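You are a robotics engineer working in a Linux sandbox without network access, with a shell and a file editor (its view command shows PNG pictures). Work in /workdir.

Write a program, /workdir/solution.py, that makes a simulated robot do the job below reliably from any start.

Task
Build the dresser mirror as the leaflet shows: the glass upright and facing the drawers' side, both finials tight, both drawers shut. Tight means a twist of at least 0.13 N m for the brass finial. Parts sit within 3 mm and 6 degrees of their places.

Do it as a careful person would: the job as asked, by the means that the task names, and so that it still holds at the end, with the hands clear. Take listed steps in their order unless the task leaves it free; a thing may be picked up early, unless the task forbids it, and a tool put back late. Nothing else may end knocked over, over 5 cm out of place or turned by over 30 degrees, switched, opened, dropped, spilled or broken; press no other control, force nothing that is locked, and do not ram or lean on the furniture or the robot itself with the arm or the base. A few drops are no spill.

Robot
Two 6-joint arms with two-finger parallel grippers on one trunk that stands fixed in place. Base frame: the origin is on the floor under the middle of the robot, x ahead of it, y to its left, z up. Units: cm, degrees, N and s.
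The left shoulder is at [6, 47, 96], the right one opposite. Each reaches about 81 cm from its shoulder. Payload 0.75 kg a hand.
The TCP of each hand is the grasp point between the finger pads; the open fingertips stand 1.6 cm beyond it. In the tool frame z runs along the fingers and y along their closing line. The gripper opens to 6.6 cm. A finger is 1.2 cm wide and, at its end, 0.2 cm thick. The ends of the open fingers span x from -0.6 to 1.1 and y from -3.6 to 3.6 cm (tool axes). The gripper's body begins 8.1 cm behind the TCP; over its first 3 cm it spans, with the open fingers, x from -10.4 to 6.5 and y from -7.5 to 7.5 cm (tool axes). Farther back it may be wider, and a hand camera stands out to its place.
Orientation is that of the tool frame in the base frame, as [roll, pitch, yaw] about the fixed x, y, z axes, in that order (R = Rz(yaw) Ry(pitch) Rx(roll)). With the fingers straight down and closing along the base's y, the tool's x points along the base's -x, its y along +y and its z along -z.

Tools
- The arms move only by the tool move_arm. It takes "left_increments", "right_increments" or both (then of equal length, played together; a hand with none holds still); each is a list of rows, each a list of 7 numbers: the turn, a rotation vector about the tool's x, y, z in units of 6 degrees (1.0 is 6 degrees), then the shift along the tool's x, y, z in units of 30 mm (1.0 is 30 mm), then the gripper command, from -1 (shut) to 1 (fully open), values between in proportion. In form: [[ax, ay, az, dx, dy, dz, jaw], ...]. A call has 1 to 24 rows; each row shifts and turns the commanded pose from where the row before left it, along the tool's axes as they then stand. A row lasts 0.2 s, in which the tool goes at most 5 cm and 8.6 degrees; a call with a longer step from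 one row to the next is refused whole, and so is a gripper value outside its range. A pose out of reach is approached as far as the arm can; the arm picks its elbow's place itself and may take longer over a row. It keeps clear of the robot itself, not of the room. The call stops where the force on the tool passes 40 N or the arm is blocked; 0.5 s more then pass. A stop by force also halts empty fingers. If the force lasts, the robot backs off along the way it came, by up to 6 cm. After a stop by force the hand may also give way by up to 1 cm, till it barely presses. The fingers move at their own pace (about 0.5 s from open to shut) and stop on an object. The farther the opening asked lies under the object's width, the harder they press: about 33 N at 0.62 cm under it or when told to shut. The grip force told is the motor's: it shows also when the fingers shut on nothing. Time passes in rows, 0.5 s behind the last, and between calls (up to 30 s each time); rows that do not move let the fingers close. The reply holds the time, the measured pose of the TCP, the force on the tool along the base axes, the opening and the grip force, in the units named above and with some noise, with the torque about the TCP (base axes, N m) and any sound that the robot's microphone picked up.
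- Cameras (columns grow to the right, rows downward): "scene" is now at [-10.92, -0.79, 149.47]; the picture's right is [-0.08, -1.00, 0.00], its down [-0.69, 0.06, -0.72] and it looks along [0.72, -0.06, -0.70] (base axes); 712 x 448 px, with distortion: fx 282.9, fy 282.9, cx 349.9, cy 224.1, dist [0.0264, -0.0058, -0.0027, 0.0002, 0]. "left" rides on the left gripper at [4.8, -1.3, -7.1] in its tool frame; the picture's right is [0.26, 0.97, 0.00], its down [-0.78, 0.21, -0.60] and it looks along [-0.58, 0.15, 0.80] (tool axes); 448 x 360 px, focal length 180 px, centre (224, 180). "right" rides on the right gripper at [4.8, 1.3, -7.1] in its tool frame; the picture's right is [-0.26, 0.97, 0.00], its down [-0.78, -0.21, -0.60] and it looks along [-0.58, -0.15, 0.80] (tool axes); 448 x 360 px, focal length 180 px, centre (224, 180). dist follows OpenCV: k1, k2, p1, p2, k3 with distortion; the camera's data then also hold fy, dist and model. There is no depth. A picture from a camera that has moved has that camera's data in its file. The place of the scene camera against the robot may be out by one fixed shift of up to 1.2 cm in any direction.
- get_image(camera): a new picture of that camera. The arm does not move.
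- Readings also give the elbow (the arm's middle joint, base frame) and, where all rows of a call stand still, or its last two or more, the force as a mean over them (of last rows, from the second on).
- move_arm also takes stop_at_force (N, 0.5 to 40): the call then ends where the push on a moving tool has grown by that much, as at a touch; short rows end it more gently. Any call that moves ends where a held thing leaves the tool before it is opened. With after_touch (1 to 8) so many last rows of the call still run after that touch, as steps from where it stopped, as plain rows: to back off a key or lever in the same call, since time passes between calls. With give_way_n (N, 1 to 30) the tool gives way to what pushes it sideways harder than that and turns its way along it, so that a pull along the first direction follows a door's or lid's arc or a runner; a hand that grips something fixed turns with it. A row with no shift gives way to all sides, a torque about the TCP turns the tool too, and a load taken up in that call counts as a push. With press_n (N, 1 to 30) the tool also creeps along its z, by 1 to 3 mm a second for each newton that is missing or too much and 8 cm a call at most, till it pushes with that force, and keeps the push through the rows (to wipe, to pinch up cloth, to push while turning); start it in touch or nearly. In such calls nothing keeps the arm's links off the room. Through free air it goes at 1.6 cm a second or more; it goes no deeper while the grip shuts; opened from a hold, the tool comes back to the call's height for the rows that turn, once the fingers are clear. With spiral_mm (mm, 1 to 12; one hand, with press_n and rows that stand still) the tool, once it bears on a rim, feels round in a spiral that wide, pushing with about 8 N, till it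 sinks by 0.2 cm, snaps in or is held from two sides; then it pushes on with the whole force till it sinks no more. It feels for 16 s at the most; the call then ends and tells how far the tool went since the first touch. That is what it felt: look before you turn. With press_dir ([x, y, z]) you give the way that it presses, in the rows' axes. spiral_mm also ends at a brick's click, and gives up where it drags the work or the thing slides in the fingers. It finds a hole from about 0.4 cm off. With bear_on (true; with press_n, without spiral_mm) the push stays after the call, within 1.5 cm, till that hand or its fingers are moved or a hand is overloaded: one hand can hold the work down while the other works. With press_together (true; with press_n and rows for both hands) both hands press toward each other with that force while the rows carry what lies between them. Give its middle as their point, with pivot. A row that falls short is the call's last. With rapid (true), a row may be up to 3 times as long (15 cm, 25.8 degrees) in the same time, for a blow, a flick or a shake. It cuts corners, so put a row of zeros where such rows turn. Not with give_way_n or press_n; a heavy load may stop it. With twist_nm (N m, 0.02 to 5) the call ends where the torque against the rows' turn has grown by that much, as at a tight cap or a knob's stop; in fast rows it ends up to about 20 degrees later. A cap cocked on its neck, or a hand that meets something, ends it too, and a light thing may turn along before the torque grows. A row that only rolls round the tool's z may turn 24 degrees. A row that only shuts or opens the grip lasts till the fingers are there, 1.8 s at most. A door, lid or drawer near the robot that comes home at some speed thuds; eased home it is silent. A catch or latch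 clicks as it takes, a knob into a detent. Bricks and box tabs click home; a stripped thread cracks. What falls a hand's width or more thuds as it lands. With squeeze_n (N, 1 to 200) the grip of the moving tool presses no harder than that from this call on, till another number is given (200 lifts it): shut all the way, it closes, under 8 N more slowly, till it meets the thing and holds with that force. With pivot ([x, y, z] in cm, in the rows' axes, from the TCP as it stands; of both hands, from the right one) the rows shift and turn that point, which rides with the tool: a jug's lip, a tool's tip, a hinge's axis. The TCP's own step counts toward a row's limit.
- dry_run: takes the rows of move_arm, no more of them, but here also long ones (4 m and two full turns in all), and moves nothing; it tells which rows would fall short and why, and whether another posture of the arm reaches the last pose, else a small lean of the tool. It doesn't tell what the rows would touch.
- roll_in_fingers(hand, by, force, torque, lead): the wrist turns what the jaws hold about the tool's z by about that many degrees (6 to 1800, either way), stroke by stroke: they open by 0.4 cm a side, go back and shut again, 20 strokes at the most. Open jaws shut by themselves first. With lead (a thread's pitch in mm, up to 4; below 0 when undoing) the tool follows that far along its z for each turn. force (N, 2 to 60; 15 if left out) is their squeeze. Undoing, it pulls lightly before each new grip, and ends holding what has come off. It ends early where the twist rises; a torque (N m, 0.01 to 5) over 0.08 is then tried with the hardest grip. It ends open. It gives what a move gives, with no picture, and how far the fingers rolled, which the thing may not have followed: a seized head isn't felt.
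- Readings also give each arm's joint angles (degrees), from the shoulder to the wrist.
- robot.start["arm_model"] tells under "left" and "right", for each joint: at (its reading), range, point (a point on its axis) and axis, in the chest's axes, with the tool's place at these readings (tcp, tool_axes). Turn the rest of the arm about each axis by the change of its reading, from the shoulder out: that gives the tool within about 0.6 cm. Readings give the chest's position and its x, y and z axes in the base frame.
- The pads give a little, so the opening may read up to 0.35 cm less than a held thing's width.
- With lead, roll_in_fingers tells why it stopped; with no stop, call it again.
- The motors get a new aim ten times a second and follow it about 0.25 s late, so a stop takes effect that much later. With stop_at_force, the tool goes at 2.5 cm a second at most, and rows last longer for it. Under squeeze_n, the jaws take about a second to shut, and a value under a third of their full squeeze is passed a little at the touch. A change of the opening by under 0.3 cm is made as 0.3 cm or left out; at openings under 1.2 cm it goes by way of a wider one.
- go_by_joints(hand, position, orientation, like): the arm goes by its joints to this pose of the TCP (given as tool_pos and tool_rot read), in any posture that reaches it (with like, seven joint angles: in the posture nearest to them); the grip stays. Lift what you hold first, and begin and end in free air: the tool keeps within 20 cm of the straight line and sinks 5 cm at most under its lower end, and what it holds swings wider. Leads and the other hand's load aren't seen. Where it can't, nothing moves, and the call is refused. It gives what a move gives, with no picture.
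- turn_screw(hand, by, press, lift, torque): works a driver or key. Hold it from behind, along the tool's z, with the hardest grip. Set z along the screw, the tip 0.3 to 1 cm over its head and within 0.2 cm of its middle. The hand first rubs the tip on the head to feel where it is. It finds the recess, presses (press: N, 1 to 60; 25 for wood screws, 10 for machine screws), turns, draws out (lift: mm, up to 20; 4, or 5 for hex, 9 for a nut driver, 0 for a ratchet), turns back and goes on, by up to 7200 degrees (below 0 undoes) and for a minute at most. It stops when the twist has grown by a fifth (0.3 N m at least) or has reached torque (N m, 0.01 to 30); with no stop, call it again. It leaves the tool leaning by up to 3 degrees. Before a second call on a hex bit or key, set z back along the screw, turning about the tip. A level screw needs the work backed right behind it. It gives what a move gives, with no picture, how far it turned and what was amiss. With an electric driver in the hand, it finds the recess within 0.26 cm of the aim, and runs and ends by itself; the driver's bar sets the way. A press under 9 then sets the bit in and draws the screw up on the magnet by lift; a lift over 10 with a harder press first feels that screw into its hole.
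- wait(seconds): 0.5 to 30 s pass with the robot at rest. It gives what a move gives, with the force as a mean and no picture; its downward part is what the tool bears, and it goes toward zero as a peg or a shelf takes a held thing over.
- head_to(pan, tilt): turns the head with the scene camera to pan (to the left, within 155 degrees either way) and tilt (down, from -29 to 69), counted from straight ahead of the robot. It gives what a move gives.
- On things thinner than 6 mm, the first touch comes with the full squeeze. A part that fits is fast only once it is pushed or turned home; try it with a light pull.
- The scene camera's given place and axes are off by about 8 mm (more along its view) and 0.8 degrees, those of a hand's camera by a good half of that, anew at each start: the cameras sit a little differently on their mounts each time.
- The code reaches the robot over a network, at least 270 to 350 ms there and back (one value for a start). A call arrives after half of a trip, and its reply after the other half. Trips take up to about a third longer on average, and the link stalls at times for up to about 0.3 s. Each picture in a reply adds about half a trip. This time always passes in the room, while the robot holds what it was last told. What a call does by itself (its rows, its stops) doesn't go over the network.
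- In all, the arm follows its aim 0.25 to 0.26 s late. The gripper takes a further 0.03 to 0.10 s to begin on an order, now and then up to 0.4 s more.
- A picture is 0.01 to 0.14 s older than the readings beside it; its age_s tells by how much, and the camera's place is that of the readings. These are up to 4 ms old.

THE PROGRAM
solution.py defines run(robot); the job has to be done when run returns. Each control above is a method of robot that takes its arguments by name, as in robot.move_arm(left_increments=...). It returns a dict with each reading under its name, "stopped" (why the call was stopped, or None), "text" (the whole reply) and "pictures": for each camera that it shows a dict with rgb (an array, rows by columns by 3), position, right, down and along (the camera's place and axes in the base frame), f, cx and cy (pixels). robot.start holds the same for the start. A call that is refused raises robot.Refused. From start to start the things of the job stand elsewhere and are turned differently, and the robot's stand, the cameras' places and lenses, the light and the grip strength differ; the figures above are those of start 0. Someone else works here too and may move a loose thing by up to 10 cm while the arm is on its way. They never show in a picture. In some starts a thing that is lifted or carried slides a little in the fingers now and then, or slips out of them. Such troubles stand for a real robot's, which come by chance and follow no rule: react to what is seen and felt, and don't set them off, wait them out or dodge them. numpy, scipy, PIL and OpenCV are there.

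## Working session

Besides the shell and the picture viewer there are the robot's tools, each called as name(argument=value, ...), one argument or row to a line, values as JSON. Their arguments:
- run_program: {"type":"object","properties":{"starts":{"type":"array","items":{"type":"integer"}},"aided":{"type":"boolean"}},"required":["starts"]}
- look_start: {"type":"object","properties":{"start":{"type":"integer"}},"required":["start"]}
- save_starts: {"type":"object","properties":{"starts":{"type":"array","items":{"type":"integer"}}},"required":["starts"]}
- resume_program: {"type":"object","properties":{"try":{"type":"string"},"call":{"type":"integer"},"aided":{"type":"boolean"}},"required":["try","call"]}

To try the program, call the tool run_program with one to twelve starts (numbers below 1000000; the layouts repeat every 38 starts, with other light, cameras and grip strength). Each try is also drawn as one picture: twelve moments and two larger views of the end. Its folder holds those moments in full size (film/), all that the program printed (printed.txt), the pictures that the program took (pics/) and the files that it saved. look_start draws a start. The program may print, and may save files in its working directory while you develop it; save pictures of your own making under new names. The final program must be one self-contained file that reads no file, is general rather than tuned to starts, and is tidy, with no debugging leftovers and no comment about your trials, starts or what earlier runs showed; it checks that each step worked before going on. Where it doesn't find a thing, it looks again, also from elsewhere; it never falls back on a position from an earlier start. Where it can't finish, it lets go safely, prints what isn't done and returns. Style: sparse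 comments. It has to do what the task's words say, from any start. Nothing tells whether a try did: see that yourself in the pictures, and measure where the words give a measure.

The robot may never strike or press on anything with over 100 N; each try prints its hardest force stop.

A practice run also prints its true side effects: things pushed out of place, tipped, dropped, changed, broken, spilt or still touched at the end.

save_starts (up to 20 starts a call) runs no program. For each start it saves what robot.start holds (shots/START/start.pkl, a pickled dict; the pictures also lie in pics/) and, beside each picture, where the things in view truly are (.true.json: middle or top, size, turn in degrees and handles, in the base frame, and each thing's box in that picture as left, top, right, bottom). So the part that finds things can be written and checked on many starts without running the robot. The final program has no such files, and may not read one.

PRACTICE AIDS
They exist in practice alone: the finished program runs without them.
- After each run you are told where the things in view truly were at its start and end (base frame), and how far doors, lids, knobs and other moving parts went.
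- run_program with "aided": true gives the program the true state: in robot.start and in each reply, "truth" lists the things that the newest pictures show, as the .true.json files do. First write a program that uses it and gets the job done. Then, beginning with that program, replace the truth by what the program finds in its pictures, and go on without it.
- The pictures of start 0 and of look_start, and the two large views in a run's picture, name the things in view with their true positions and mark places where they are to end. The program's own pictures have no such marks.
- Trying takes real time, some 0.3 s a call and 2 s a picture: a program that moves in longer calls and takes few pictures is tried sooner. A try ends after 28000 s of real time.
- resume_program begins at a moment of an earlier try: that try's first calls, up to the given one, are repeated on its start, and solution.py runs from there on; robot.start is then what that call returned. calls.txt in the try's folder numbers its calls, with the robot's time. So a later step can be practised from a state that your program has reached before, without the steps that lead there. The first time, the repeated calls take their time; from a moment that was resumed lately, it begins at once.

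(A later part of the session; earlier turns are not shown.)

```bash
cd /workdir/dev; cat src/h_space.py src/i_world.py src/e_vision.py
```

```text
# ---------------------------------------------------------------- room to move

FINGER_SPANS = [(-0.15, 0.92, 0, 0.3, 1.1, 1.9), (-0.45, 1.08, 0, 0.62, 0.3, 1.1), (-0.8, 1.28, 0, 1.07, -0.7, 0.3),
                (-1.3, 1.55, 0.1, 1.7, -2, -0.7), (-1.9, 1.9, 0.25, 2.45, -3.5, -2), (-2.6, 2.7, 0.35, 3, -8.1, -3.5)]
SAFE_LOWER, SAFE_UPPER = np.radians([[-150, -90, 24, -165, 12, -167], [150, 66, 165, 165, 121, 167]])
LEVERS = np.array([55, 55, 45, 15, 22, 10])
REST = np.radians([-5, -25, 110, 0, 85, 0])
TRANSIT_GAP = 2.0


def boxes(spans, margin=0.0):
    """Poses of the middles, and half sizes, of boxes given as x0, x1, y0, y1, z0, z1."""
    spans = np.reshape(spans, (-1, 3, 2))
    return shifts(spans.mean(2)), np.abs(spans[..., 1] - spans[..., 0]) / 2 + margin


def boxes_of(shape, margin=0.0):
    return boxes([np.column_stack([s.corners.min(0), s.corners.max(0)]) for s in shape.solids if s.material != HOLE],
                 margin)


def moved(T, group, margin=0.0):
    return T[..., None, :, :] @ group[0], group[1] + margin


def joined(groups):
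    return np.concatenate([g[0] for g in groups], axis=-3), np.concatenate([g[1] for g in groups])


FINGER_BOXES = {s: boxes(np.array(FINGER_SPANS) * (1, 1, s, s, 1, 1)) for s in BOTH}
PALM, FOREARM_HULL, UPPER_ARM_HULL = boxes(HAND_BOXES, 0.5), boxes(FOREARM_BOX, 1), boxes(UPPER_ARM_BOX, 1)
PLATFORM = boxes([-40, 19, -70, 70, 0, 85])


def hand_boxes(T, opening):
    return joined([moved(T @ shifts(np.multiply.outer(opening, Y) * s / 2), FINGER_BOXES[s]) for s in BOTH]
                  + [moved(T, PALM)])


def arm_boxes(side, q, opening):
    frames = links(side, q)
    return joined([hand_boxes(frames[6], opening), moved(frames[3], FOREARM_HULL), moved(frames[1], UPPER_ARM_HULL)])


def separation(M, a, b):
    """Widest gap along a separating axis between boxes of half sizes a, placed at M, and boxes b at the origin."""
    R, t, span = M[:, :3, :3], M[:, :3, 3], np.abs(M[:, :3, :3])
    gaps = [np.abs(t) - b - np.einsum("nij,nj->ni", span, a),
            np.abs(np.einsum("ni,nij->nj", t, R)) - a - np.einsum("ni,nij->nj", b, span)]
    for i, j, k in ((0, 1, 2), (1, 2, 0), (2, 0, 1)):
        across = (np.abs(t[:, k, None] * R[:, j] - t[:, j, None] * R[:, k])
                  - b[:, j, None] * span[:, k] - b[:, k, None] * span[:, j]
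                  - a[:, (1, 2, 0)] * span[:, i][:, (2, 0, 1)] - a[:, (2, 0, 1)] * span[:, i][:, (1, 2, 0)])
        gaps.append((across - 1e-3) / np.sqrt(np.maximum(1 - R[:, i] ** 2, 1e-9)))
    return np.hstack(gaps).max(1)


def clearance(moving, fixed, cap=TRANSIT_GAP + 0.5):
    """Least gap to the fixed boxes for each placing of the moving ones, up to cap; negative where they overlap."""
    (A, a), (B, b) = moving, fixed
    shape, A, to_b = A.shape[:-3], A.reshape(-1, len(a), 4, 4), inv(B)
    least = np.full(len(A), float(cap))
    for first in range(0, len(A), 200):
        local = A[first:first + 200, :, :3, 3] @ to_b[:, :3, :3].reshape(-1, 3).T + to_b[:, :3, 3].ravel()
        outside = np.maximum(np.abs(local.reshape(-1, len(a), len(b), 3)) - b, 0)
        n, m, k = np.nonzero(np.einsum("...i,...i", outside, outside) < (np.linalg.norm(a, axis=1)[:, None] + cap) ** 2)
        np.minimum.at(least, first + n, separation(to_b[k] @ A[first + n, m], a[m], b[k]))
    return least.reshape(shape)


def strain(q):
    """How awkward the postures are; infinite where they are out of bounds."""
    room = np.nan_to_num(np.minimum(q - SAFE_LOWER, SAFE_UPPER - q), nan=-1) / DEG
    cost = (np.maximum(1 - room / (20, 12, 25, 40, 20, 15), 0) ** 2).sum(-1)
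    return np.where(room.min(-1) >= 0, cost, np.inf)


def travel(a, b):
    return np.linalg.norm((a - b) * LEVERS, axis=-1)


def route(arm, goal, fixed, room=TRANSIT_GAP):
    """Corners of a free way through joint space from where the arm is; a narrow one if there is no other."""
    side, start, rng = arm.side, arm.angles(), arm.world.rng
    ends = np.array([start, goal])
    raised = [inverse(side, shift(z=h) @ forward(side, ends)) for h in (4, 10, 18)]
    drawn_back = [ends + np.radians([0, -a, b, 0, 0, 0]) for a, b in ((12, 0), (25, 10), (40, 35))]
    scattered = start + rng.random((40, 6)) * (goal - start) + np.radians(rng.normal((0, -20, 10, 0, 0, 0), 20, (40, 6)))
    nodes = np.vstack([*raised, *drawn_back, REST, scattered])
    nodes = nodes[np.isfinite(strain(nodes))]
    nodes = np.vstack([ends, nodes[clearance(arm.hull(nodes), fixed) >= room]])
    tight = clearance(arm.hull(ends), fixed)
    lengths, free = travel(nodes[:, None], nodes) + 8, set()

    def is_free(a, b):
        q = np.linspace(nodes[a], nodes[b], math.ceil(lengths[a, b] / 1.5))
        needed = np.minimum((tight - 0.25 + 0.12 * travel(q[:, None], ends)).min(1), room)
        return (clearance(arm.hull(q), fixed) >= needed).all()

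    while True:
        toward_goal = csgraph.dijkstra(lengths, indices=1, return_predecessors=True)[1]
        if toward_goal[0] < 0 and room > 0.7:
            return route(arm, goal, fixed, 0.65 * room)
        if toward_goal[0] < 0:
            raise Trouble(f"the {arm.name} arm has no free way")
        way = [0]
        while way[-1] != 1:
            way.append(toward_goal[way[-1]])
        for a, b in zip(way, way[1:]):
            if (a, b) not in free and not is_free(a, b):
                lengths[a, b] = lengths[b, a] = np.inf
                break
            free.add((a, b))
        else:
            return nodes[way]


def viewpoint(arm, points, distance, fixed, slope=65, unlike=()):
    """Joint angles from which the arm's camera sees the points, if possible not along the given directions."""
    centre, mount = points.mean(0), arm.camera.mean
    gaze = inv(pose(frame(mount[:3, :3] @ (0, -0.42, 1), X), mount[:3, 3]))
    azimuth, dip, roll, far = [a.ravel() for a in np.meshgrid(
        np.arange(0, 360, 22.5) * DEG, np.radians([20, 35, 50, 65, 80]), np.arange(0, 360, 45) * DEG, (1, 1.3, 1.7))]
    eyes = shift(*centre) @ spins(2, azimuth) @ spins(1, 90 * DEG + dip) @ shifts(np.outer(-far * distance, Z))
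    q = inverse(arm.side, eyes @ spins(2, roll) @ gaze)
    cost = strain(q) + np.nan_to_num(travel(q, arm.angles())) / 150 + ((dip / DEG - slope) / 35) ** 2 + 2 * np.log(far)
    for direction in unlike:
        cost += 3 * np.abs(eyes[:, :3, 2] @ direction) ** 4
    order = np.argsort(cost)[:min(400, np.isfinite(cost).sum())]
    order = order[clearance(arm.hull(q[order]), fixed) >= TRANSIT_GAP][:40]
    if not len(order):
        raise Trouble(f"the {arm.name} arm has no place to look from")
    items = arm.world.placed(without=arm)[1]
    for i in order:
        rays = points - eyes[i, :3, 3]
        length = np.linalg.norm(rays, axis=1)
        cost[i] += 5 * np.mean(cast(items, eyes[i, :3, 3], rays / length[:, None])[0] < length - 1.8)
    return q[order[cost[order].argmin()]]


# ---------------------------------------------------------------- the scene

TABLE_SPAN, LEAFLET_SPAN = (-82, 77, -20.4, 60, -4, -BOARD_THICKNESS), (-58, 5, 23, 48, -1, 27)
TABLE_SHAPE = Shape(box(*TABLE_SPAN, TABLE), 50)
BOARD_HEIGHT = 74.9
# How a fitted part can move: cm, degrees, and the height about which it turns.
PLAY = {"upright": ((0.03, 0.03, 0.08), (0.6, 0.6, 1), 0), "mirror": ((0.05, 0.08, 0.1), (4, 0.3, 0.4), PIN_Z),
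        "rail": (0.1, (1, 0.4, 0.4), 0), "finial": ((0.08, 0.08, 0.25), 1, 0),
        "drawer": ((0.1, 0.4, 0.08), 1, 0)}


class Part(Frame):
    def __init__(self, belief, kind):
        super().__init__(belief, None, np.eye(4), np.zeros(6))
        self.kind, self.shape, self.boxes = kind, SHAPES[kind], boxes_of(SHAPES[kind])
        self.centre = (self.shape.low + self.shape.high) / 2
        self.known = self.seen = self.doubted = self.fitted = self.done = False
        self.seat, self.attempts = None, 0
        self.failures = np.zeros((2, len(GRASPS[kind].tool) if kind in GRASPS else 0))

    def middle(self):
        return apply(self.pose(), self.centre)

    def hull(self, margin=0.0):
        return moved(self.pose(), self.boxes, margin)

    def landmarks(self):
        return apply(self.pose(), [s.centre for s in self.shape.solids])


class World:
    """The robot's readings and pictures, and all that follows from them."""

    def __init__(self, robot):
        self.robot, self.belief, self.rng = robot, Belief(), np.random.default_rng(0)
        self.arms = [Arm(self, name) for name in SIDES]
        self.head = Frame(self.belief, None, np.eye(4), spread6((0.7, 0.7, 1.0), 0.7))
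        self.head_told = np.eye(4)
        self.board = Part(self.belief, "board")
        kinds = ["plinth", "mirror", "upright", "upright", "rail", "drawer", "drawer", "finial", "finial"]
        self.parts = [Part(self.belief, kind) for kind in kinds]
        self.plinth, self.mirror, self.rail = self.parts[0], self.parts[1], self.parts[4]
        self.white = {}
        for arm in self.arms:
            arm.take_reading(robot.start)

    def call(self, name, **arguments):
        reply = getattr(self.robot, name)(**arguments)
        for arm in self.arms:
            if arm.name + "_tool_pos" in reply:
                arm.take_reading(reply)
        return reply

    def of_kind(self, kind):
        return [p for p in self.parts if p.kind == kind]

    def known(self):
        return [p for p in [self.board] + self.parts if p.known]

    def other(self, arm):
        return self.arms[arm is self.arms[0]]

    def obstacles(self, arm=None, but=()):
        """Boxes of the furniture and the parts; given an arm, without what it holds and with the other arm."""
        groups = [PLATFORM] + [p.hull() for p in self.known() if p not in but and not (arm and p is arm.held)]
        if self.board.known:
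            groups.append(moved(self.board.pose(), boxes([TABLE_SPAN, LEAFLET_SPAN])))
        if arm:
            other = self.other(arm)
            groups.append(moved(np.eye(4), other.hull(other.angles()), 1.5))
        return joined(groups)

    def placed(self, without=None):
        """All that pictures can show: the frames, and beside them their shapes with poses."""
        pairs = [(p, (p.shape, p.pose())) for p in self.known()]
        if self.board.known:
            pairs.append((None, (TABLE_SHAPE, self.board.pose())))
        for arm in self.arms:
            if arm is not without:
                frames = links(arm.side, arm.angles())
                pairs += [(None, (HAND_SHAPE, frames[6])), (None, (FOREARM_SHAPE, frames[3]))]
                for s, finger in arm.fingers.items():
                    T = frames[6] @ finger.mean
                    pairs += [(finger, (FINGERS[s], T)), (None, (KNUCKLES[s], T))]
        return tuple(map(list, zip(*pairs)))

    def shoot(self, arm=None):
        """A new picture from that arm's camera, or from the head's."""
        name = arm.name if arm else "scene"
        picture = Picture(self.call("get_image", camera=name)["pictures"][name])
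        picture.camera = arm.camera if arm else self.head
        if not arm:
            self.head.mean = picture.told @ inv(self.head_told) @ self.head.mean
            self.head_told = picture.told
        self.balance(picture)
        return picture

    def balance(self, picture):
        """Sorts the picture's colours, with the board as the measure of grey."""
        C = picture.camera.pose()
        uv = np.mgrid[6:picture.width:12, 6:picture.height:12].reshape(2, -1).T
        material = cast(self.placed()[1], C[:3, 3], picture.rays(C, uv))[1]
        colours = picture.smooth[picture.pixels(uv[material == BOARD])]
        white = self.white.get(picture.camera, np.array([101.0, 105.0, 95.0]))
        tint = np.log((colours + 4) / white)
        colours = colours[np.ptp(tint, axis=1) < 0.25]
        if len(colours) >= 30:
            white = self.white[picture.camera] = np.median(colours, axis=0)
        picture.sort_colours(white)

    def fit(self, picture, frames):
        return Fit(picture, picture.camera, self.placed, frames)

    def holder(self, part):
        return next((arm for arm in self.arms if arm.held is part), None)

    def unsettle(self, part, scale):
        """Allows for the ways in which the part may have moved."""
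        if self.holder(part):
            pinch = inv(part.mean) @ shift(*self.holder(part).grasp.pinch)
            part.loosen(scale * spread6((0.25, 0.05, 0.25), (1, 3, 1)), pinch)
        elif part.fitted:
            cm, degrees, pivot = PLAY[part.kind]
            part.loosen(scale * spread6(cm, degrees), shift(z=pivot))
        else:
            level_axes = inv(part.pose()) @ shift(*part.middle())
            part.loosen(scale * spread6((0.3, 0.3, 0.01), (0.05, 0.05, 10 / norm(part.shape.high - part.centre))), level_axes)

    def fit_all(self, picture):
        frames, support = self.known(), collections.defaultdict(lambda: Support(1, 0, 0))
        while True:
            fit = self.fit(picture, frames)
            poor = [f for f, s in fit.support.items() if s.share < 0.5]
            if not poor:
                support.update(fit.support)
                return support
            fit.undo()
            worst = min(poor, key=lambda f: fit.support[f].share)
            frames.remove(worst)
            support[worst] = fit.support[worst]

    def absorb(self, picture):
        """Updates the belief from all known parts in the picture; returns how well it bears out each."""
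        before, support = self.belief.save(), self.fit_all(picture)
        for part in sorted(self.parts, key=lambda p: -support[p].amount):
            prior = before
            for scale in (1, 3):
                if support[part].share > 0.8 or support[part].amount < 25:
                    break
                after = self.belief.save()
                self.belief.restore(prior)
                self.unsettle(part, scale)
                loosened, trial = self.belief.save(), self.fit_all(picture)
                if trial[part].share > max(support[part].share + 0.08, 0.62) and trial[part].merit > support[part].merit:
                    before, support = loosened, trial
                else:
                    self.belief.restore(after)
        return support


# ---------------------------------------------------------------- pictures

DIRECTIONS = 12
GREY, RED, BUFF, YELLOW, ANY = range(5)
HUE = np.array([ANY, RED, BUFF, YELLOW, GREY, BUFF, RED, ANY, GREY])


def soft_step(x):
    return 0.5 + 0.5 * np.tanh(x)


class Picture:
    def __init__(self, data):
        self.rgb, self.f = data["rgb"], data["f"]
        self.centre = np.array([data["cx"], data["cy"]]) - 0.5
        self.told = pose(frame(data["along"], data["right"]), data["position"])
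        self.height, self.width = self.rgb.shape[:2]
        if "dist" in data:
            lens, ideal = [np.array([[self.f, 0, self.centre[0]], [0, fy, self.centre[1]], [0, 0, 1]])
                           for fy in (data["fy"], self.f)]
            maps = cv2.initUndistortRectifyMap(lens, data["dist"], None, ideal, (self.width, self.height), cv2.CV_32F)
            self.rgb = cv2.remap(self.rgb, *maps, cv2.INTER_CUBIC, borderMode=cv2.BORDER_REPLICATE)
        self.smooth = cv2.GaussianBlur(self.rgb.astype(np.float32), (0, 0), 0.6)
        self.edge_maps, self.hues = self.oriented_edges(), None

    def sort_colours(self, white):
        """How likely each pixel is grey, red, buff or yellow, given the colour of the grey board."""
        L = np.log(cv2.GaussianBlur(self.smooth, (0, 0), 0.5) / np.float32(white) + 0.04)
        a, b = L[..., 0] - L[..., 1], L[..., 1] - L[..., 2]
        angle = np.arctan2(a, b) / DEG
        red, yellow = soft_step((angle - 43) / 4), soft_step((24.5 - angle) / 3)
        vivid = soft_step((a + b - 0.32 + 0.1 * red) / 0.08)
        self.hues = np.array([1 - vivid, vivid * red, vivid * (1 - red - yellow), vivid * yellow, 0 * a])

    def contrast(self, uv, inward, hue):
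        """How much more of the hue lies just inside each edge point than just outside."""
        return self.hues[(hue, *self.pixels(uv + 1.6 * inward))] - self.hues[(hue, *self.pixels(uv - 1.6 * inward))]

    def evidence(self, uv, direction, inward, hue):
        return self.edge_maps[(direction, *self.pixels(uv))] + 0.4 * self.contrast(uv, inward, hue)

    def oriented_edges(self):
        """For each direction, how clearly an edge with that normal passes each pixel, from 0 to 1."""
        gx, gy = [cv2.Sobel(self.smooth, cv2.CV_32F, *d, scale=1 / 8) for d in ((1, 0), (0, 1))]
        level = (cv2.blur(self.smooth.mean(2), (5, 5)) + 30) ** 2
        xx, xy, yy = [cv2.GaussianBlur((a * b).sum(2), (0, 0), 0.8) / level for a, b in ((gx, gx), (gx, gy), (gy, gy))]
        maps = []
        for k in range(DIRECTIONS):
            c, s = math.cos(k * math.pi / DIRECTIONS), math.sin(k * math.pi / DIRECTIONS)
            across = c * c * xx + 2 * c * s * xy + s * s * yy
            v = np.maximum(across - 4 * (xx + yy - across), 0)
            maps.append(cv2.GaussianBlur(v / (v + 0.08 ** 2), (0, 0), 1.0))
        return np.array(maps)

    def project(self, camera, points):
        local = apply(inv(camera), points)
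        return local[..., :2] / np.maximum(local[..., 2:], 0.5) * self.f + self.centre

    def rays(self, camera, uv):
        d = np.column_stack([(uv - self.centre) / self.f, np.ones(len(uv))])
        return d / np.linalg.norm(d, axis=1, keepdims=True) @ camera[:3, :3].T

    def contains(self, uv, margin=4):
        return ((uv > margin) & (uv < (self.width - 1 - margin, self.height - 1 - margin))).all(-1)

    def pixels(self, uv):
        """Row and column indices."""
        return (np.clip(uv[..., 1] + 0.5, 0, self.height - 1).astype(int),
                np.clip(uv[..., 0] + 0.5, 0, self.width - 1).astype(int))

    def pixel_jacobian(self, camera, points):
        """How each point's pixel moves with a twist of the point: points x 2 x 6."""
        local = apply(inv(camera), points)
        depth = local[:, 2, None, None]
        g = self.f / depth * np.concatenate([np.tile(np.eye(2), (len(local), 1, 1)), -local[:, :2, None] / depth], 2)
        g = g @ camera[:3, :3].T
        return np.concatenate([g, np.cross(points[:, None], g)], 2)

    def nearest_edge(self, uv, normal, hue, spread):
        """Offset along each inward normal to the likeliest edge in the picture, and its weight from 0 to 1."""
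        reach = math.ceil(2.5 * spread) + 1
        steps = np.arange(-reach, reach + 0.1, 0.5)
        line = uv[:, None] + steps[:, None] * normal[:, None]
        tangent = normal[:, None, ::-1] * (1, -1)
        colours = np.mean([cv2.remap(self.smooth, (line + a * tangent).astype(np.float32), None, cv2.INTER_LINEAR,
                                     borderMode=cv2.BORDER_REPLICATE) for a in (-1.2, 0, 1.2)], axis=0)
        level = ndimage.uniform_filter1d(colours.mean(2), 9, axis=1)[:, 1:-1] + 30
        slope = np.linalg.norm(colours[:, 2:] - colours[:, :-2], axis=2) / level
        before, here, after, steps = slope[:, :-2], slope[:, 1:-1], slope[:, 2:], steps[2:-2]
        weight = ((here >= before) & (here > after)) * here ** 2 / (here ** 2 + 0.1 ** 2)
        contrast = self.contrast(line[:, 2:-2], normal[:, None], hue[:, None])
        weight = weight * np.exp(-0.5 * (steps / spread) ** 2) * np.clip(0.5 + contrast, 0, 1)
        best = np.arange(len(uv)), weight.argmax(1)
        fraction = (before - after)[best] / np.minimum((before - 2 * here + after)[best], -1e-6)
        return steps[best[1]] + 0.25 * np.clip(fraction, -1, 1), weight[best]


class Outline:
    """The visible edge points of item number k among the placed shapes."""

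    def __init__(self, picture, camera, items, k):
        shape, T = items[k]
        eye = camera[:3, 3]
        i = shape.outline(apply(inv(T), eye))
        points = apply(T, shape.points[i])
        uv = picture.project(camera, points)
        tangent = picture.project(camera, points + 0.02 * shape.tangents[i] @ T[:3, :3].T) - uv
        tangent /= np.linalg.norm(tangent, axis=1, keepdims=True) + 1e-9
        ok = picture.contains(uv) & ((points - eye) @ camera[:3, 2] > 1)
        i, uv, distance = i[ok], uv[ok], np.linalg.norm(points[ok] - eye, axis=1)
        normal = tangent[ok, ::-1] * (-1, 1)
        rays = picture.rays(camera, np.vstack([uv + a * normal for a in (-0.4, 0.4, -3, 3)]))
        depth, material, facing, owner = [a.reshape(4, len(i), *a.shape[1:]) for a in cast(items, eye, rays)]
        slack = 0.08 + 2.5 * distance / picture.f + 0.3 * ~shape.sharp[i]
        inner = (owner[:2] == k) & (np.abs(depth[:2] - distance) < slack)
        own = inner.any(0) & (depth[:2].min(0) > distance - slack)
        silhouette = material[0] != material[1]
        if shape.solids[0].material == ROBOT:
            ok = own & silhouette
        else:
            crease = ((facing[0] * facing[1]).sum(1) < 0.75) | (np.abs(depth[0] - depth[1]) > 2 * slack)
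            ok = own & (silhouette | crease) & (material != ROBOT).all(0)
        direction = np.round(np.arctan2(normal[:, 1], normal[:, 0]) / math.pi * DIRECTIONS).astype(int) % DIRECTIONS
        cell = np.column_stack([np.floor(uv / 2), direction // 3])
        ok = np.flatnonzero(ok)[np.unique(cell[ok], axis=0, return_index=True)[1]]
        self.points, self.direction = shape.points[i[ok]], direction[ok]
        self.normal = np.where(inner[1, ok, None], normal[ok], -normal[ok])
        self.clearness = np.where(silhouette[ok], 1, 0.3)
        hues = HUE[material[:2, ok]]
        self.hue = np.where(hues[0] == hues[1], ANY, np.where(inner[1, ok], hues[1], hues[0]))
```

```bash
cd /workdir/dev; cat src/k_grasp.py src/m_skills.py src/n_plinth.py
```

```text
# ---------------------------------------------------------------- choosing grasps

PAD_X, STAND_OFF, LIFT, FINIAL_HEADINGS = 0.3, 5.0, 4.0, 18
# tool: the hand's pose on the held part; pick: its pose while the fingers shut; pinch: a point of the tool
Grasp = collections.namedtuple("Grasp", "tool pick pinch width opening cost")


def grasps_about(point, closing, width, cost=0.0, depth=1.1, slack=2.4, angles=range(0, 360, 15), lean=0, pad=PAD_X):
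    """Grasps that pinch at a point from all round the closing line."""
    base = pose(frame(-Z, np.cross(closing, -Z)) if abs(closing[2]) < 0.5 else frame(Y, np.cross(closing, Y)), point)
    pinch = np.array([pad, 0, depth])
    return [Grasp(*[base @ turn(Y, angle * DEG) @ turn(X, a * DEG) @ turn(Z, flip) @ shift(*-pinch) for a in (0, lean)],
                  pinch, width, min(width + slack + abs(lean) / 20, FULL_OPENING), cost)
            for angle in angles for flip in (0, math.pi)]


def grasp_set(kind, *families):
    """The grasps whose way in is not blocked by the part itself, as a Grasp of arrays."""
    grasps = Grasp(*map(np.array, zip(*itertools.chain(*families))))
    if kind is None:
        return grasps
    hands = hand_boxes(grasps.pick[:, None] @ shifts(np.outer((0, -1.5, -3, -STAND_OFF), Z)), grasps.opening[:, None])
    return nth(grasps, clearance(hands, boxes_of(SHAPES[kind])).min(1) > 0.3)


def nth(grasps, i):
    return Grasp(*[a[i] for a in grasps])


GRASPS = {
    "plinth": grasp_set(None, *[
        grasps_about((s * x, y, PLINTH_TOP - 0.3), closing, width, abs(angle) / 20, 1.4, 1.1, (angle,), pad=0.4)
        for s in BOTH for x, y, closing, width in ((10.36, MORTISE_Y, X, 1.68), (MORTISE_X, 3.56, Y, 3.28))
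        for angle in (0, -7, 7, -14, 14, -20, 20)]),
    "upright": grasp_set("upright", *[grasps_about((0, 0, z), Y, 2.0, abs(z - 6) / 10 + depth / 2, depth)
                                      for z in (4.5, 7, 10, 13.5) for depth in (0.5, 1.15)],
                         grasps_about((0, 0, 6), X, 2.2, 0.8, 1.15)),
    "mirror": grasp_set("mirror", *[
        grasps_about((x, 0, 13.0), Y, 1.28, abs(x) / 5 + abs(lean) / 7, 0.9, angles=range(-60, 61, 10), lean=lean)
        for x in (-3, 0, 3) for lean in (0, -8, 8, -16, 16, -24, 24)]),
    "rail": grasp_set("rail", grasps_about((0, 0, 2.45), Y, 1.16, 0, 0.9, angles=range(0, 360, 10)),
                      *[grasps_about((s * 6.5, 0, 0.75), Y, 2.4, 2, 1.45) for s in BOTH]),
    "drawer": grasp_set("drawer", *[grasps_about((s * 2.54, y, 2.1), X, 0.4, y / 3, 1.0, 1.8)
                                    for s in BOTH for y in (2.0, 2.6, 3.4)],
                        grasps_about((0, 2.8, 2.0), X, 5.48, 4, 0.8)),
    "finial": grasp_set("finial", grasps_about((0, 0, FINIAL_BELT), Y, 2.4, 0, 0.5, angles=(0,), pad=0),
                        *[grasps_about((0, 0, FINIAL_BELT), Y, 2.4, cost, depth, slack, range(30, 150, 15))
                          for cost, depth, slack in ((0, 1.1, 2.2), (1, 1.3, 1.1))]),
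}


def grasp_costs(arm, tools, openings, ways, fixed):
    """Cost of each grasp along each way of a part (ways x stages x 4 x 4); the hand is open at the last stage."""
    costs = np.full((len(ways), len(tools)), np.inf)
    i, j = np.nonzero(np.einsum("wk,gk->wg", ways[:, -1, 2, :3], tools[:, :3, 2]) < 0.1)
    stages = [(k, 0) for k in range(ways.shape[1])][::-1] + [(-1, STAND_OFF / 2)]
    q = np.zeros((0, len(i), 6))
    for k, back in stages:
        step = inverse(arm.side, ways[i, k] @ tools[j] @ shift(z=-back))
        q = np.concatenate([q, step[None]])
        ok = np.isfinite(strain(step)) & (np.abs(step - q[0]).max(1) < 1.2)
        i, j, q = i[ok], j[ok], q[:, ok]
    if len(i):
        room = clearance(arm_boxes(arm.side, q[0], openings[j]), fixed, 1.0)
        i, j, q, room = i[room > 0.1], j[room > 0.1], q[:, room > 0.1], room[room > 0.1]
    if len(i):
        on_the_way = clearance(arm_boxes(arm.side, q[1:], openings[j]), fixed, 1.0).min(0)
        costs[i, j] = np.where(on_the_way > 0.2, strain(q).mean(0) + strain(q).max(0) + 2 - room - on_the_way, np.inf)
    return costs


def lowered(poses):
    """Ways that come down on the poses from above."""
    return np.stack([shift(z=LIFT) @ poses, poses], axis=1)


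def alike(part, T):
    """Poses that look the same as T, as far as the grasps tell them apart."""
    if part.kind == "finial" and abs(T[2, 2]) < 0.7:
        return pose(frame(T[:3, 2], Z), T[:3, 3]) @ spins(2, np.radians([0, -9, 9, -18, 18]))
    count = {"finial": FINIAL_HEADINGS, "rail": 2}.get(part.kind, 1)
    return T @ spins(2, np.arange(count) * 2 * math.pi / count)


def free_spots(world, part, keep_off=(), count=300):
    """Resting poses for a part on the board or the table, well clear of everything else."""
    B, rng, rests = world.board.pose(), world.rng, RESTS[part.kind]
    rests = rests[[(rests[:, 2, :3] @ part.pose()[2, :3]).argmax(), int(part.kind == "finial")]]
    states = rng.uniform((-58, -19, 0, -math.pi), (58, 20, 0, math.pi), (40 * count, 4))
    states[::2, :2] = apply(inv(B), rng.uniform((30, -22, 0), (54, 22, 0), (20 * count, 3)))[:, :2]
    states[:, 2] = level(world, states)
    poses = ground_poses(states) @ rests[rng.integers(len(rests), size=len(states))]
    outline = apply(poses, list(itertools.product(*zip(part.shape.low, part.shape.high))))
    footprint = states[:, None, :3] + (outline - states[:, None, :3]) * (0.6 if part.kind == "upright" else 1)
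    even = np.all([level(world, footprint + d) == states[:, 2:3] for d in (X, -X, Y, -Y)], axis=(0, 2))
    poses = B @ poses[even & (outline[..., 1].min(1) > TABLE_SPAN[2] + 1.5)]
    poses = poses[np.linalg.norm(poses[:, None, :2, 3] - SHOULDER[:2] * [(1, 1), (1, -1)], axis=2).min(1) < 62]
    floor = apply(poses, part.shape.corners)[..., 2].min(1)
    things, halves = joined([world.obstacles(but=[part]), *keep_off])
    tops = things[:, 2, 3] + (np.abs(things[:, 2, :3]) * halves).sum(1)
    room = np.zeros(len(poses))
    for height in np.unique(floor.round()):
        here = floor.round() == height
        above = tops > floor[here].max() + 0.4
        room[here] = clearance(moved(poses[here], part.boxes), (things[above], halves[above]), 3.0)
    return poses[room > 2.2][:count]


def plan_carry(world, part, ways, keep_off=()):
    """First carry on the cheapest route that brings a part along one of the ways.

    Returns the arm, the grasp, the part's pose that the grasp refers to, and either the number of the way or a
    pose to lay the part down in for a new grasp. With keep_off, the part is only cleared away from those boxes.
    """
    grasps, fixed = GRASPS[part.kind], world.obstacles(but=[part])

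    def costs(tools, along, among):
        return np.array([grasp_costs(arm, tools, grasps.opening, along, among) for arm in world.arms])

    starts = alike(part, part.pose())
    take = costs(grasps.pick, lowered(starts), fixed) + grasps.cost + part.failures[:, None]
    give = costs(grasps.tool, ways, world.obstacles(but=world.parts) if keep_off else fixed)
    total, spots = take.min(1) + give.min(1), None
    for count, good_enough in ((300, 6), (1200, 14)):
        if total.min() < good_enough and (spots is not None or not keep_off):
            break
        places = free_spots(world, part, keep_off, count)
        lay = costs(grasps.tool, lowered(places), fixed)
        again = lay + grasps.cost
        onward = give.min(1)
        for _ in range(3):
            rest = np.minimum((again + onward[:, None]).min((0, 2)), 100) + 4
            onward = np.minimum(give.min(1), (lay + rest[:, None]).min(1))
        relayed = take.min(1) + (lay + rest[:, None]).min(1)
        if keep_off and spots is None or relayed.min() < total.min():
            total, spots = relayed, places[(lay + rest[:, None]).argmin(1)]
    if total.min() > (200 if keep_off else 90):
        say('noplan', part.kind, part.middle(), 'take %.1f give %.1f' % (take.min(), give.min()))
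        raise Trouble(f"no grasp brings the {part.kind} to its place")
    a, g = np.unravel_index(total.argmin(), total.shape)
    target = int(give[a, :, g].argmin()) if spots is None else spots[a, g]
    say('plan', part.kind, world.arms[a].name, g, 'cost %.1f' % total.min(), 'take %.1f' % take[a, :, g].min(), 'spot %s' % target[:3, 3] if spots is not None else 'direct')
    return world.arms[a], g, starts[take[a, :, g].argmin()], target


# ---------------------------------------------------------------- looking, taking and laying down

SURVEY_SPOTS = [((-17, -1), (19, -1)), ((-22, 9), (24, -9)), ((-3, 0), (30, 8)), ((-35, -5), (42, -5))]


class Handler(World):
    def go(self, arm, q):
        stopped = arm.follow(arm.paced(route(arm, q, self.obstacles(arm))), still=1)
        if stopped:
            raise Trouble(f"the {arm.name} arm was stopped: {stopped}")
        arm.aim = arm.aim - 0.6 * np.clip(q - arm.angles(), -3 * DEG, 3 * DEG)

    def go_to_pose(self, arm, T):
        q = inverse(arm.side, T)
        if np.isnan(q).any():
            raise Trouble(f"the {arm.name} arm cannot reach that far")
        self.go(arm, q)

    def withdraw(self, arm):
        if travel(arm.angles(), REST) > 6:
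            self.go(arm, REST)

    def glide(self, arm, T, tolerance=None, point=(0, 0, 0), cm=1.0):
        """A straight move, then corrections until a point of the tool is within tolerance."""
        path = arm.line(T, cm)
        stopped = arm.follow(path, still=1)
        if stopped:
            raise Trouble(f"the {arm.name} arm was stopped: {stopped}")
        if tolerance is not None:
            arm.settle(path[-1], tolerance, point)

    def look(self, arm=None):
        """Takes a picture in and marks the parts that it does not bear out."""
        for hand in self.arms:
            if hand.held and not hand.holds():
                raise Trouble(f"the {hand.held.kind} has slipped from the fingers")
            if hand.held:
                self.unsettle(hand.held, 0.1)
        picture = self.shoot(arm)
        picture.support = self.absorb(picture)
        for part, support in picture.support.items():
            if support.amount > 25 and not 0.45 < support.share < 0.65:
                part.doubted = support.share < 0.5
        return picture

    def watch(self, arm, points, distance, slope=65, unlike=()):
        """Brings an empty hand's camera to bear on the points."""
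        arm.jaw = FULL_OPENING
        self.go(arm, viewpoint(arm, np.array(points), distance, self.obstacles(arm), slope, unlike))

    def nearest_arm(self, point):
        return self.arms[int(point[1] < 0)]

    def find_board(self):
        for arm in self.arms:
            self.fit(self.shoot(arm), list(arm.fingers.values()))
            self.withdraw(arm)
        for pan, tilt in ((0, 46), (20, 46), (-20, 46), (0, 35), (0, 58)):
            self.call("head_to", pan=pan, tilt=tilt)
            if find_board(self, self.shoot()):
                return
        raise Trouble("the project board is not in sight")

    def survey(self):
        """Finds all parts that are not known: first round where they were last, then from new places each round."""
        last = [apply(inv(self.board.pose()), p.middle())[:2] for p in self.parts if p.seen and not p.known]
        for spots in [(spot, spot) for spot in last] + SURVEY_SPOTS:
            missing = [p for p in self.parts if not p.known]
            if not missing:
                return
            viewers = []
            for arm, (x, y) in zip(self.arms, spots):
                points = apply(self.board.pose(), [(x + a, y + b, 2) for a in (-8, 8) for b in (-6, 6)])
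                if spots[0] is spots[1] and arm is not self.nearest_arm(points.mean(0)):
                    self.withdraw(arm)
                else:
                    viewers.append((arm, points))
            for arm, points in viewers:
                self.watch(arm, points, 27, 75)
            pictures = [self.look()] + [self.look(arm) for arm, _ in viewers]
            for part in missing:
                find(self, part, pictures)

    def confirm(self, arm, part):
        """Makes sure by the hand's camera that a part still lies as planned."""
        before, middle = part.pose(), part.middle()
        picture = self.look(arm)
        if picture.support[part].share < 0.58 and not part.fitted:
            find(self, part, [picture], middle)
        turned = gap(before, part.pose())[3:]
        if not part.known or norm(part.middle() - middle) > 1.5 or norm(turned) > 20 * DEG:
            raise Trouble(f"the {part.kind} is not where it was")

    def take(self, arm, part, g, stand_off=STAND_OFF):
        def tool(back):
            return part.pose() @ grasp.pick @ shift(z=-back)

        grasp = nth(GRASPS[part.kind], g)
        slack, near = grasp.opening - grasp.width, stand_off / 2
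        self.withdraw(self.other(arm))
        arm.jaw = grasp.opening
        self.go_to_pose(arm, tool(stand_off if np.isfinite(strain(inverse(arm.side, tool(stand_off)))) else near))
        self.confirm(arm, part)
        self.glide(arm, tool(near), 0.4, grasp.pinch)
        self.confirm(arm, part)
        arm.settle(inverse(arm.side, tool(near)), np.array([0.22, slack / 8, 0.3]), grasp.pinch)
        self.glide(arm, tool(0), None if part is self.plinth else np.array([0.28, slack / 4, 0.28]), grasp.pinch, 0.6)
        arm.set_jaw(0)
        lean = norm(gap(grasp.tool, grasp.pick)[3:])
        if not -0.6 < arm.opening - grasp.width < 0.3 + 3 * lean or arm.opening < 0.12:
            self.let_go(arm, grasp.opening, near)
            part.failures[self.arms.index(arm), g] += 1
            self.unsettle(part, 1)
            raise Trouble(f"the fingers missed the {part.kind}")
        # The pads square the part up and centre it between them.
        actual, closing = inv(part.pose()) @ arm.pose(), grasp.tool[:3, 1]
        pinch = apply(actual, grasp.pinch)
        pinch -= closing * ((pinch - apply(grasp.tool, grasp.pinch)) @ closing)
        swing = np.cross(actual[:3, 1], closing)
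        at_pinch = pose(rot(swing / np.sinc(norm(swing) / math.pi)) @ actual[:3, :3], pinch)
        part.reset(arm.joints, shift(*grasp.pinch) @ inv(at_pinch), spread6((0.15, 0.06, 0.15), (1.5, 2.5, 1.2)), at_pinch)
        arm.held, arm.grasp, part.fitted = part, grasp, False

    def let_go(self, arm, opening, back=STAND_OFF):
        arm.held = None
        arm.set_jaw(opening)
        for way in (back, back / 2):
            T = arm.pose() @ shift(z=-way)
            if np.isfinite(inverse(arm.side, T)).all():
                return self.glide(arm, T)

    def come_to_rest(self, part, doubt=FLAT):
        """Takes the part to lie flat below where it is."""
        T, rests = inv(self.board.pose()) @ part.pose(), RESTS[part.kind]
        rest = rests[(rests[:, 2, :3] @ T[2, :3]).argmax()]
        middle, R = apply(T, part.centre), T[:3, :3] @ rest[:3, :3].T
        height = 0 if part is self.plinth else level(self, middle)
        T = ground_poses(np.array([*middle[:2], height, math.atan2(R[1, 0] - R[0, 1], R[0, 0] + R[1, 1])])) @ rest
        part.reset(self.board, T, doubt, inv(T) @ shift(*apply(T, part.centre)))

    def lay_down(self, arm, T):
        part, on_board = arm.held, inv(self.board.pose()) @ T

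        def tool(height):
            return shift(z=height) @ self.board.pose() @ on_board @ inv(part.mean)

        self.go_to_pose(arm, tool(LIFT))
        self.look(arm)
        self.glide(arm, tool(0.7), 0.25)
        self.glide(arm, tool(-0.1), cm=0.2)
        if not arm.holds():
            raise Trouble(f"the {part.kind} has slipped from the fingers")
        self.come_to_rest(part)
        self.let_go(arm, arm.grasp.opening)
        self.look(arm)

    def bring(self, part, ways, keep_off=()):
        """Picks a part up, with a change of grasp if need be; returns the arm and the way that it can go."""
        for _ in range(4):
            arm, g, T, target = plan_carry(self, part, ways, keep_off)
            part.turn_over(T)
            self.take(arm, part, g)
            self.glide(arm, shift(z=LIFT) @ arm.pose())
            self.look(arm)
            if isinstance(target, int):
                return arm, target
            self.lay_down(arm, target)
            if keep_off:
                return None
        raise Trouble(f"the {part.kind} cannot be taken the right way")


# ---------------------------------------------------------------- sliding the plinth within reach of both arms

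SMALL = ("rail", "drawer", "finial")


def plinth_state(world):
    T = inv(world.board.pose()) @ world.plinth.pose()
    return np.array([T[0, 3], T[1, 3], 0, heading(T[:3, 0])])


def plinth_hull(world, states):
    """The plinth's box at these states, raised so that the board does not count as in its way."""
    return moved(world.board.pose() @ ground_poses(states), boxes([-11.2, 11.2, -5.2, 5.2, 0.4, PLINTH_TOP]))


def fixtures_and_their_parts(world):
    """Boxes that the plinth has to go round."""
    stay = [p for p in world.known() if p.kind in ("mirror", "upright") and not p.fitted]
    poses, halves = world.board.hull()
    return joined([(poses[1:], halves[1:])] + [p.hull() for p in stay])


def awkwardness(world, states):
    """Grows with the reach to the uprights, and as the drawers' side turns away, leaves the board or is too near."""
    poses = ground_poses(states)
    tops = apply(world.board.pose() @ poses, [(-MORTISE_X, MORTISE_Y, 0), (MORTISE_X, MORTISE_Y, 0)])
    reach = np.linalg.norm(tops[..., :2] - SHOULDER[:2] * [(1, 1), (1, -1)], axis=-1).max(-1)
    overhang = -16 - apply(poses, [(-11.2, -5.2, 0), (11.2, -5.2, 0)])[..., 1].min(-1)
    return (np.maximum(reach, 51.5) + (wrap(states[..., 3]) / (12 * DEG)) ** 2 + 0.3 * np.maximum(overhang + 0.5, 0) ** 2
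            + 0.8 * np.maximum(39.5 - tops[..., 0].min(-1), 0))


def work_spot(world):
    states = np.array([(x, y, 0, a * DEG) for x in np.arange(-15, 25, 0.5) for y in np.arange(-13, 2, 0.5)
                       for a in range(-12, 13, 4)])
    room = clearance(plinth_hull(world, states), fixtures_and_their_parts(world))
    states = states[room > 1.3]
    return states[(awkwardness(world, states) + 0.01 * states[:, 1] - 0.1 * room[room > 1.3]).argmin()]


def plan_slide(world, goal):
    """A way of the plinth's states to goal, the loose parts that lie in it, and an arm and grasp for its first stretch."""
    start, hard, rng = plinth_state(world), fixtures_and_their_parts(world), world.rng
    loose = [p for p in world.parts if p.known and p.kind in SMALL]
    tight, options = clearance(plinth_hull(world, start), hard), []
    turning = wrap(goal[3] - start[3])
    for n in range(300):
        end = np.array([*goal[:3], start[3] + turning - 2 * math.pi * np.sign(turning) * (n % 2) * (abs(turning) > 2)])
        vias = start + np.sort(rng.random((2, 4)), axis=0) * (end - start) + rng.normal(0, (2.5, 2.5, 0, 0), (2, 4))
        corners = [start, *vias[:min(n // 2, 1 + (n > 100))], end]
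        steps = [norm((b - a) * (1, 1, 0, 12)) for a, b in zip(corners, corners[1:])]
        way = np.vstack([np.linspace(a, b, math.ceil(d), endpoint=False)
                         for a, b, d in zip(corners, corners[1:], steps)] + [end])
        hull = plinth_hull(world, way)
        if clearance(hull, hard, 1.2).min() >= min(tight - 0.1, 1.1) and np.abs(way[:, 1]).max() < 13.5:
            hit = [p for p in loose if clearance(hull, p.hull(), 1.5).min() < 1.3]
            options.append((sum(steps) + 2 * len(steps) + 25 * len(hit), way, hit))
    grasps, fixed, plans = GRASPS["plinth"], world.obstacles(but=[world.plinth] + loose), []
    for cost, way, hit in sorted(options, key=lambda o: o[0])[:12]:
        poses = world.board.pose() @ ground_poses(way)
        tools = poses[:, None] @ grasps.tool
        q = np.array([inverse(arm.side, tools) for arm in world.arms])
        costs = strain(q) + np.array([strain(inverse(arm.side, tools @ shift(z=-3))) for arm in world.arms])
        costs[:, 1:][np.abs(np.diff(q, axis=1)).max(-1) > 1] = np.inf
        for a, arm in enumerate(world.arms):
            ok = np.isfinite(costs[a])
            if ok.any():
                room = clearance(arm_boxes(arm.side, q[a][ok], np.broadcast_to(grasps.opening, ok.shape)[ok]), fixed, 1)
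                costs[a][ok] += np.where(room > 0.7, 0, np.inf)
        stretches, first = [], 0
        while first < len(way) - 1:
            worst = np.maximum.accumulate(costs[:, first:], axis=1)
            count = np.isfinite(worst).sum(1)
            if count.max() < 2:
                break
            merit = count - 3 * np.where(np.isfinite(worst), worst, 0).max(1) - 3 * (grasps.cost + world.plinth.failures)
            a, g = np.unravel_index(np.where(count >= count.max() - 3 * (first + count.max() < len(way)), merit, -1e9).argmax(), merit.shape)
            stretches.append((world.arms[a], g, poses[first:first + max(count[a, g], 2)]))
            first += len(stretches[-1][2]) - 1
        else:
            plans.append((cost + 15 * len(stretches), way, hit, stretches))
    if not plans:
        raise Trouble("the plinth cannot be slid within reach")
    return min(plans, key=lambda p: p[0])[1:]
```

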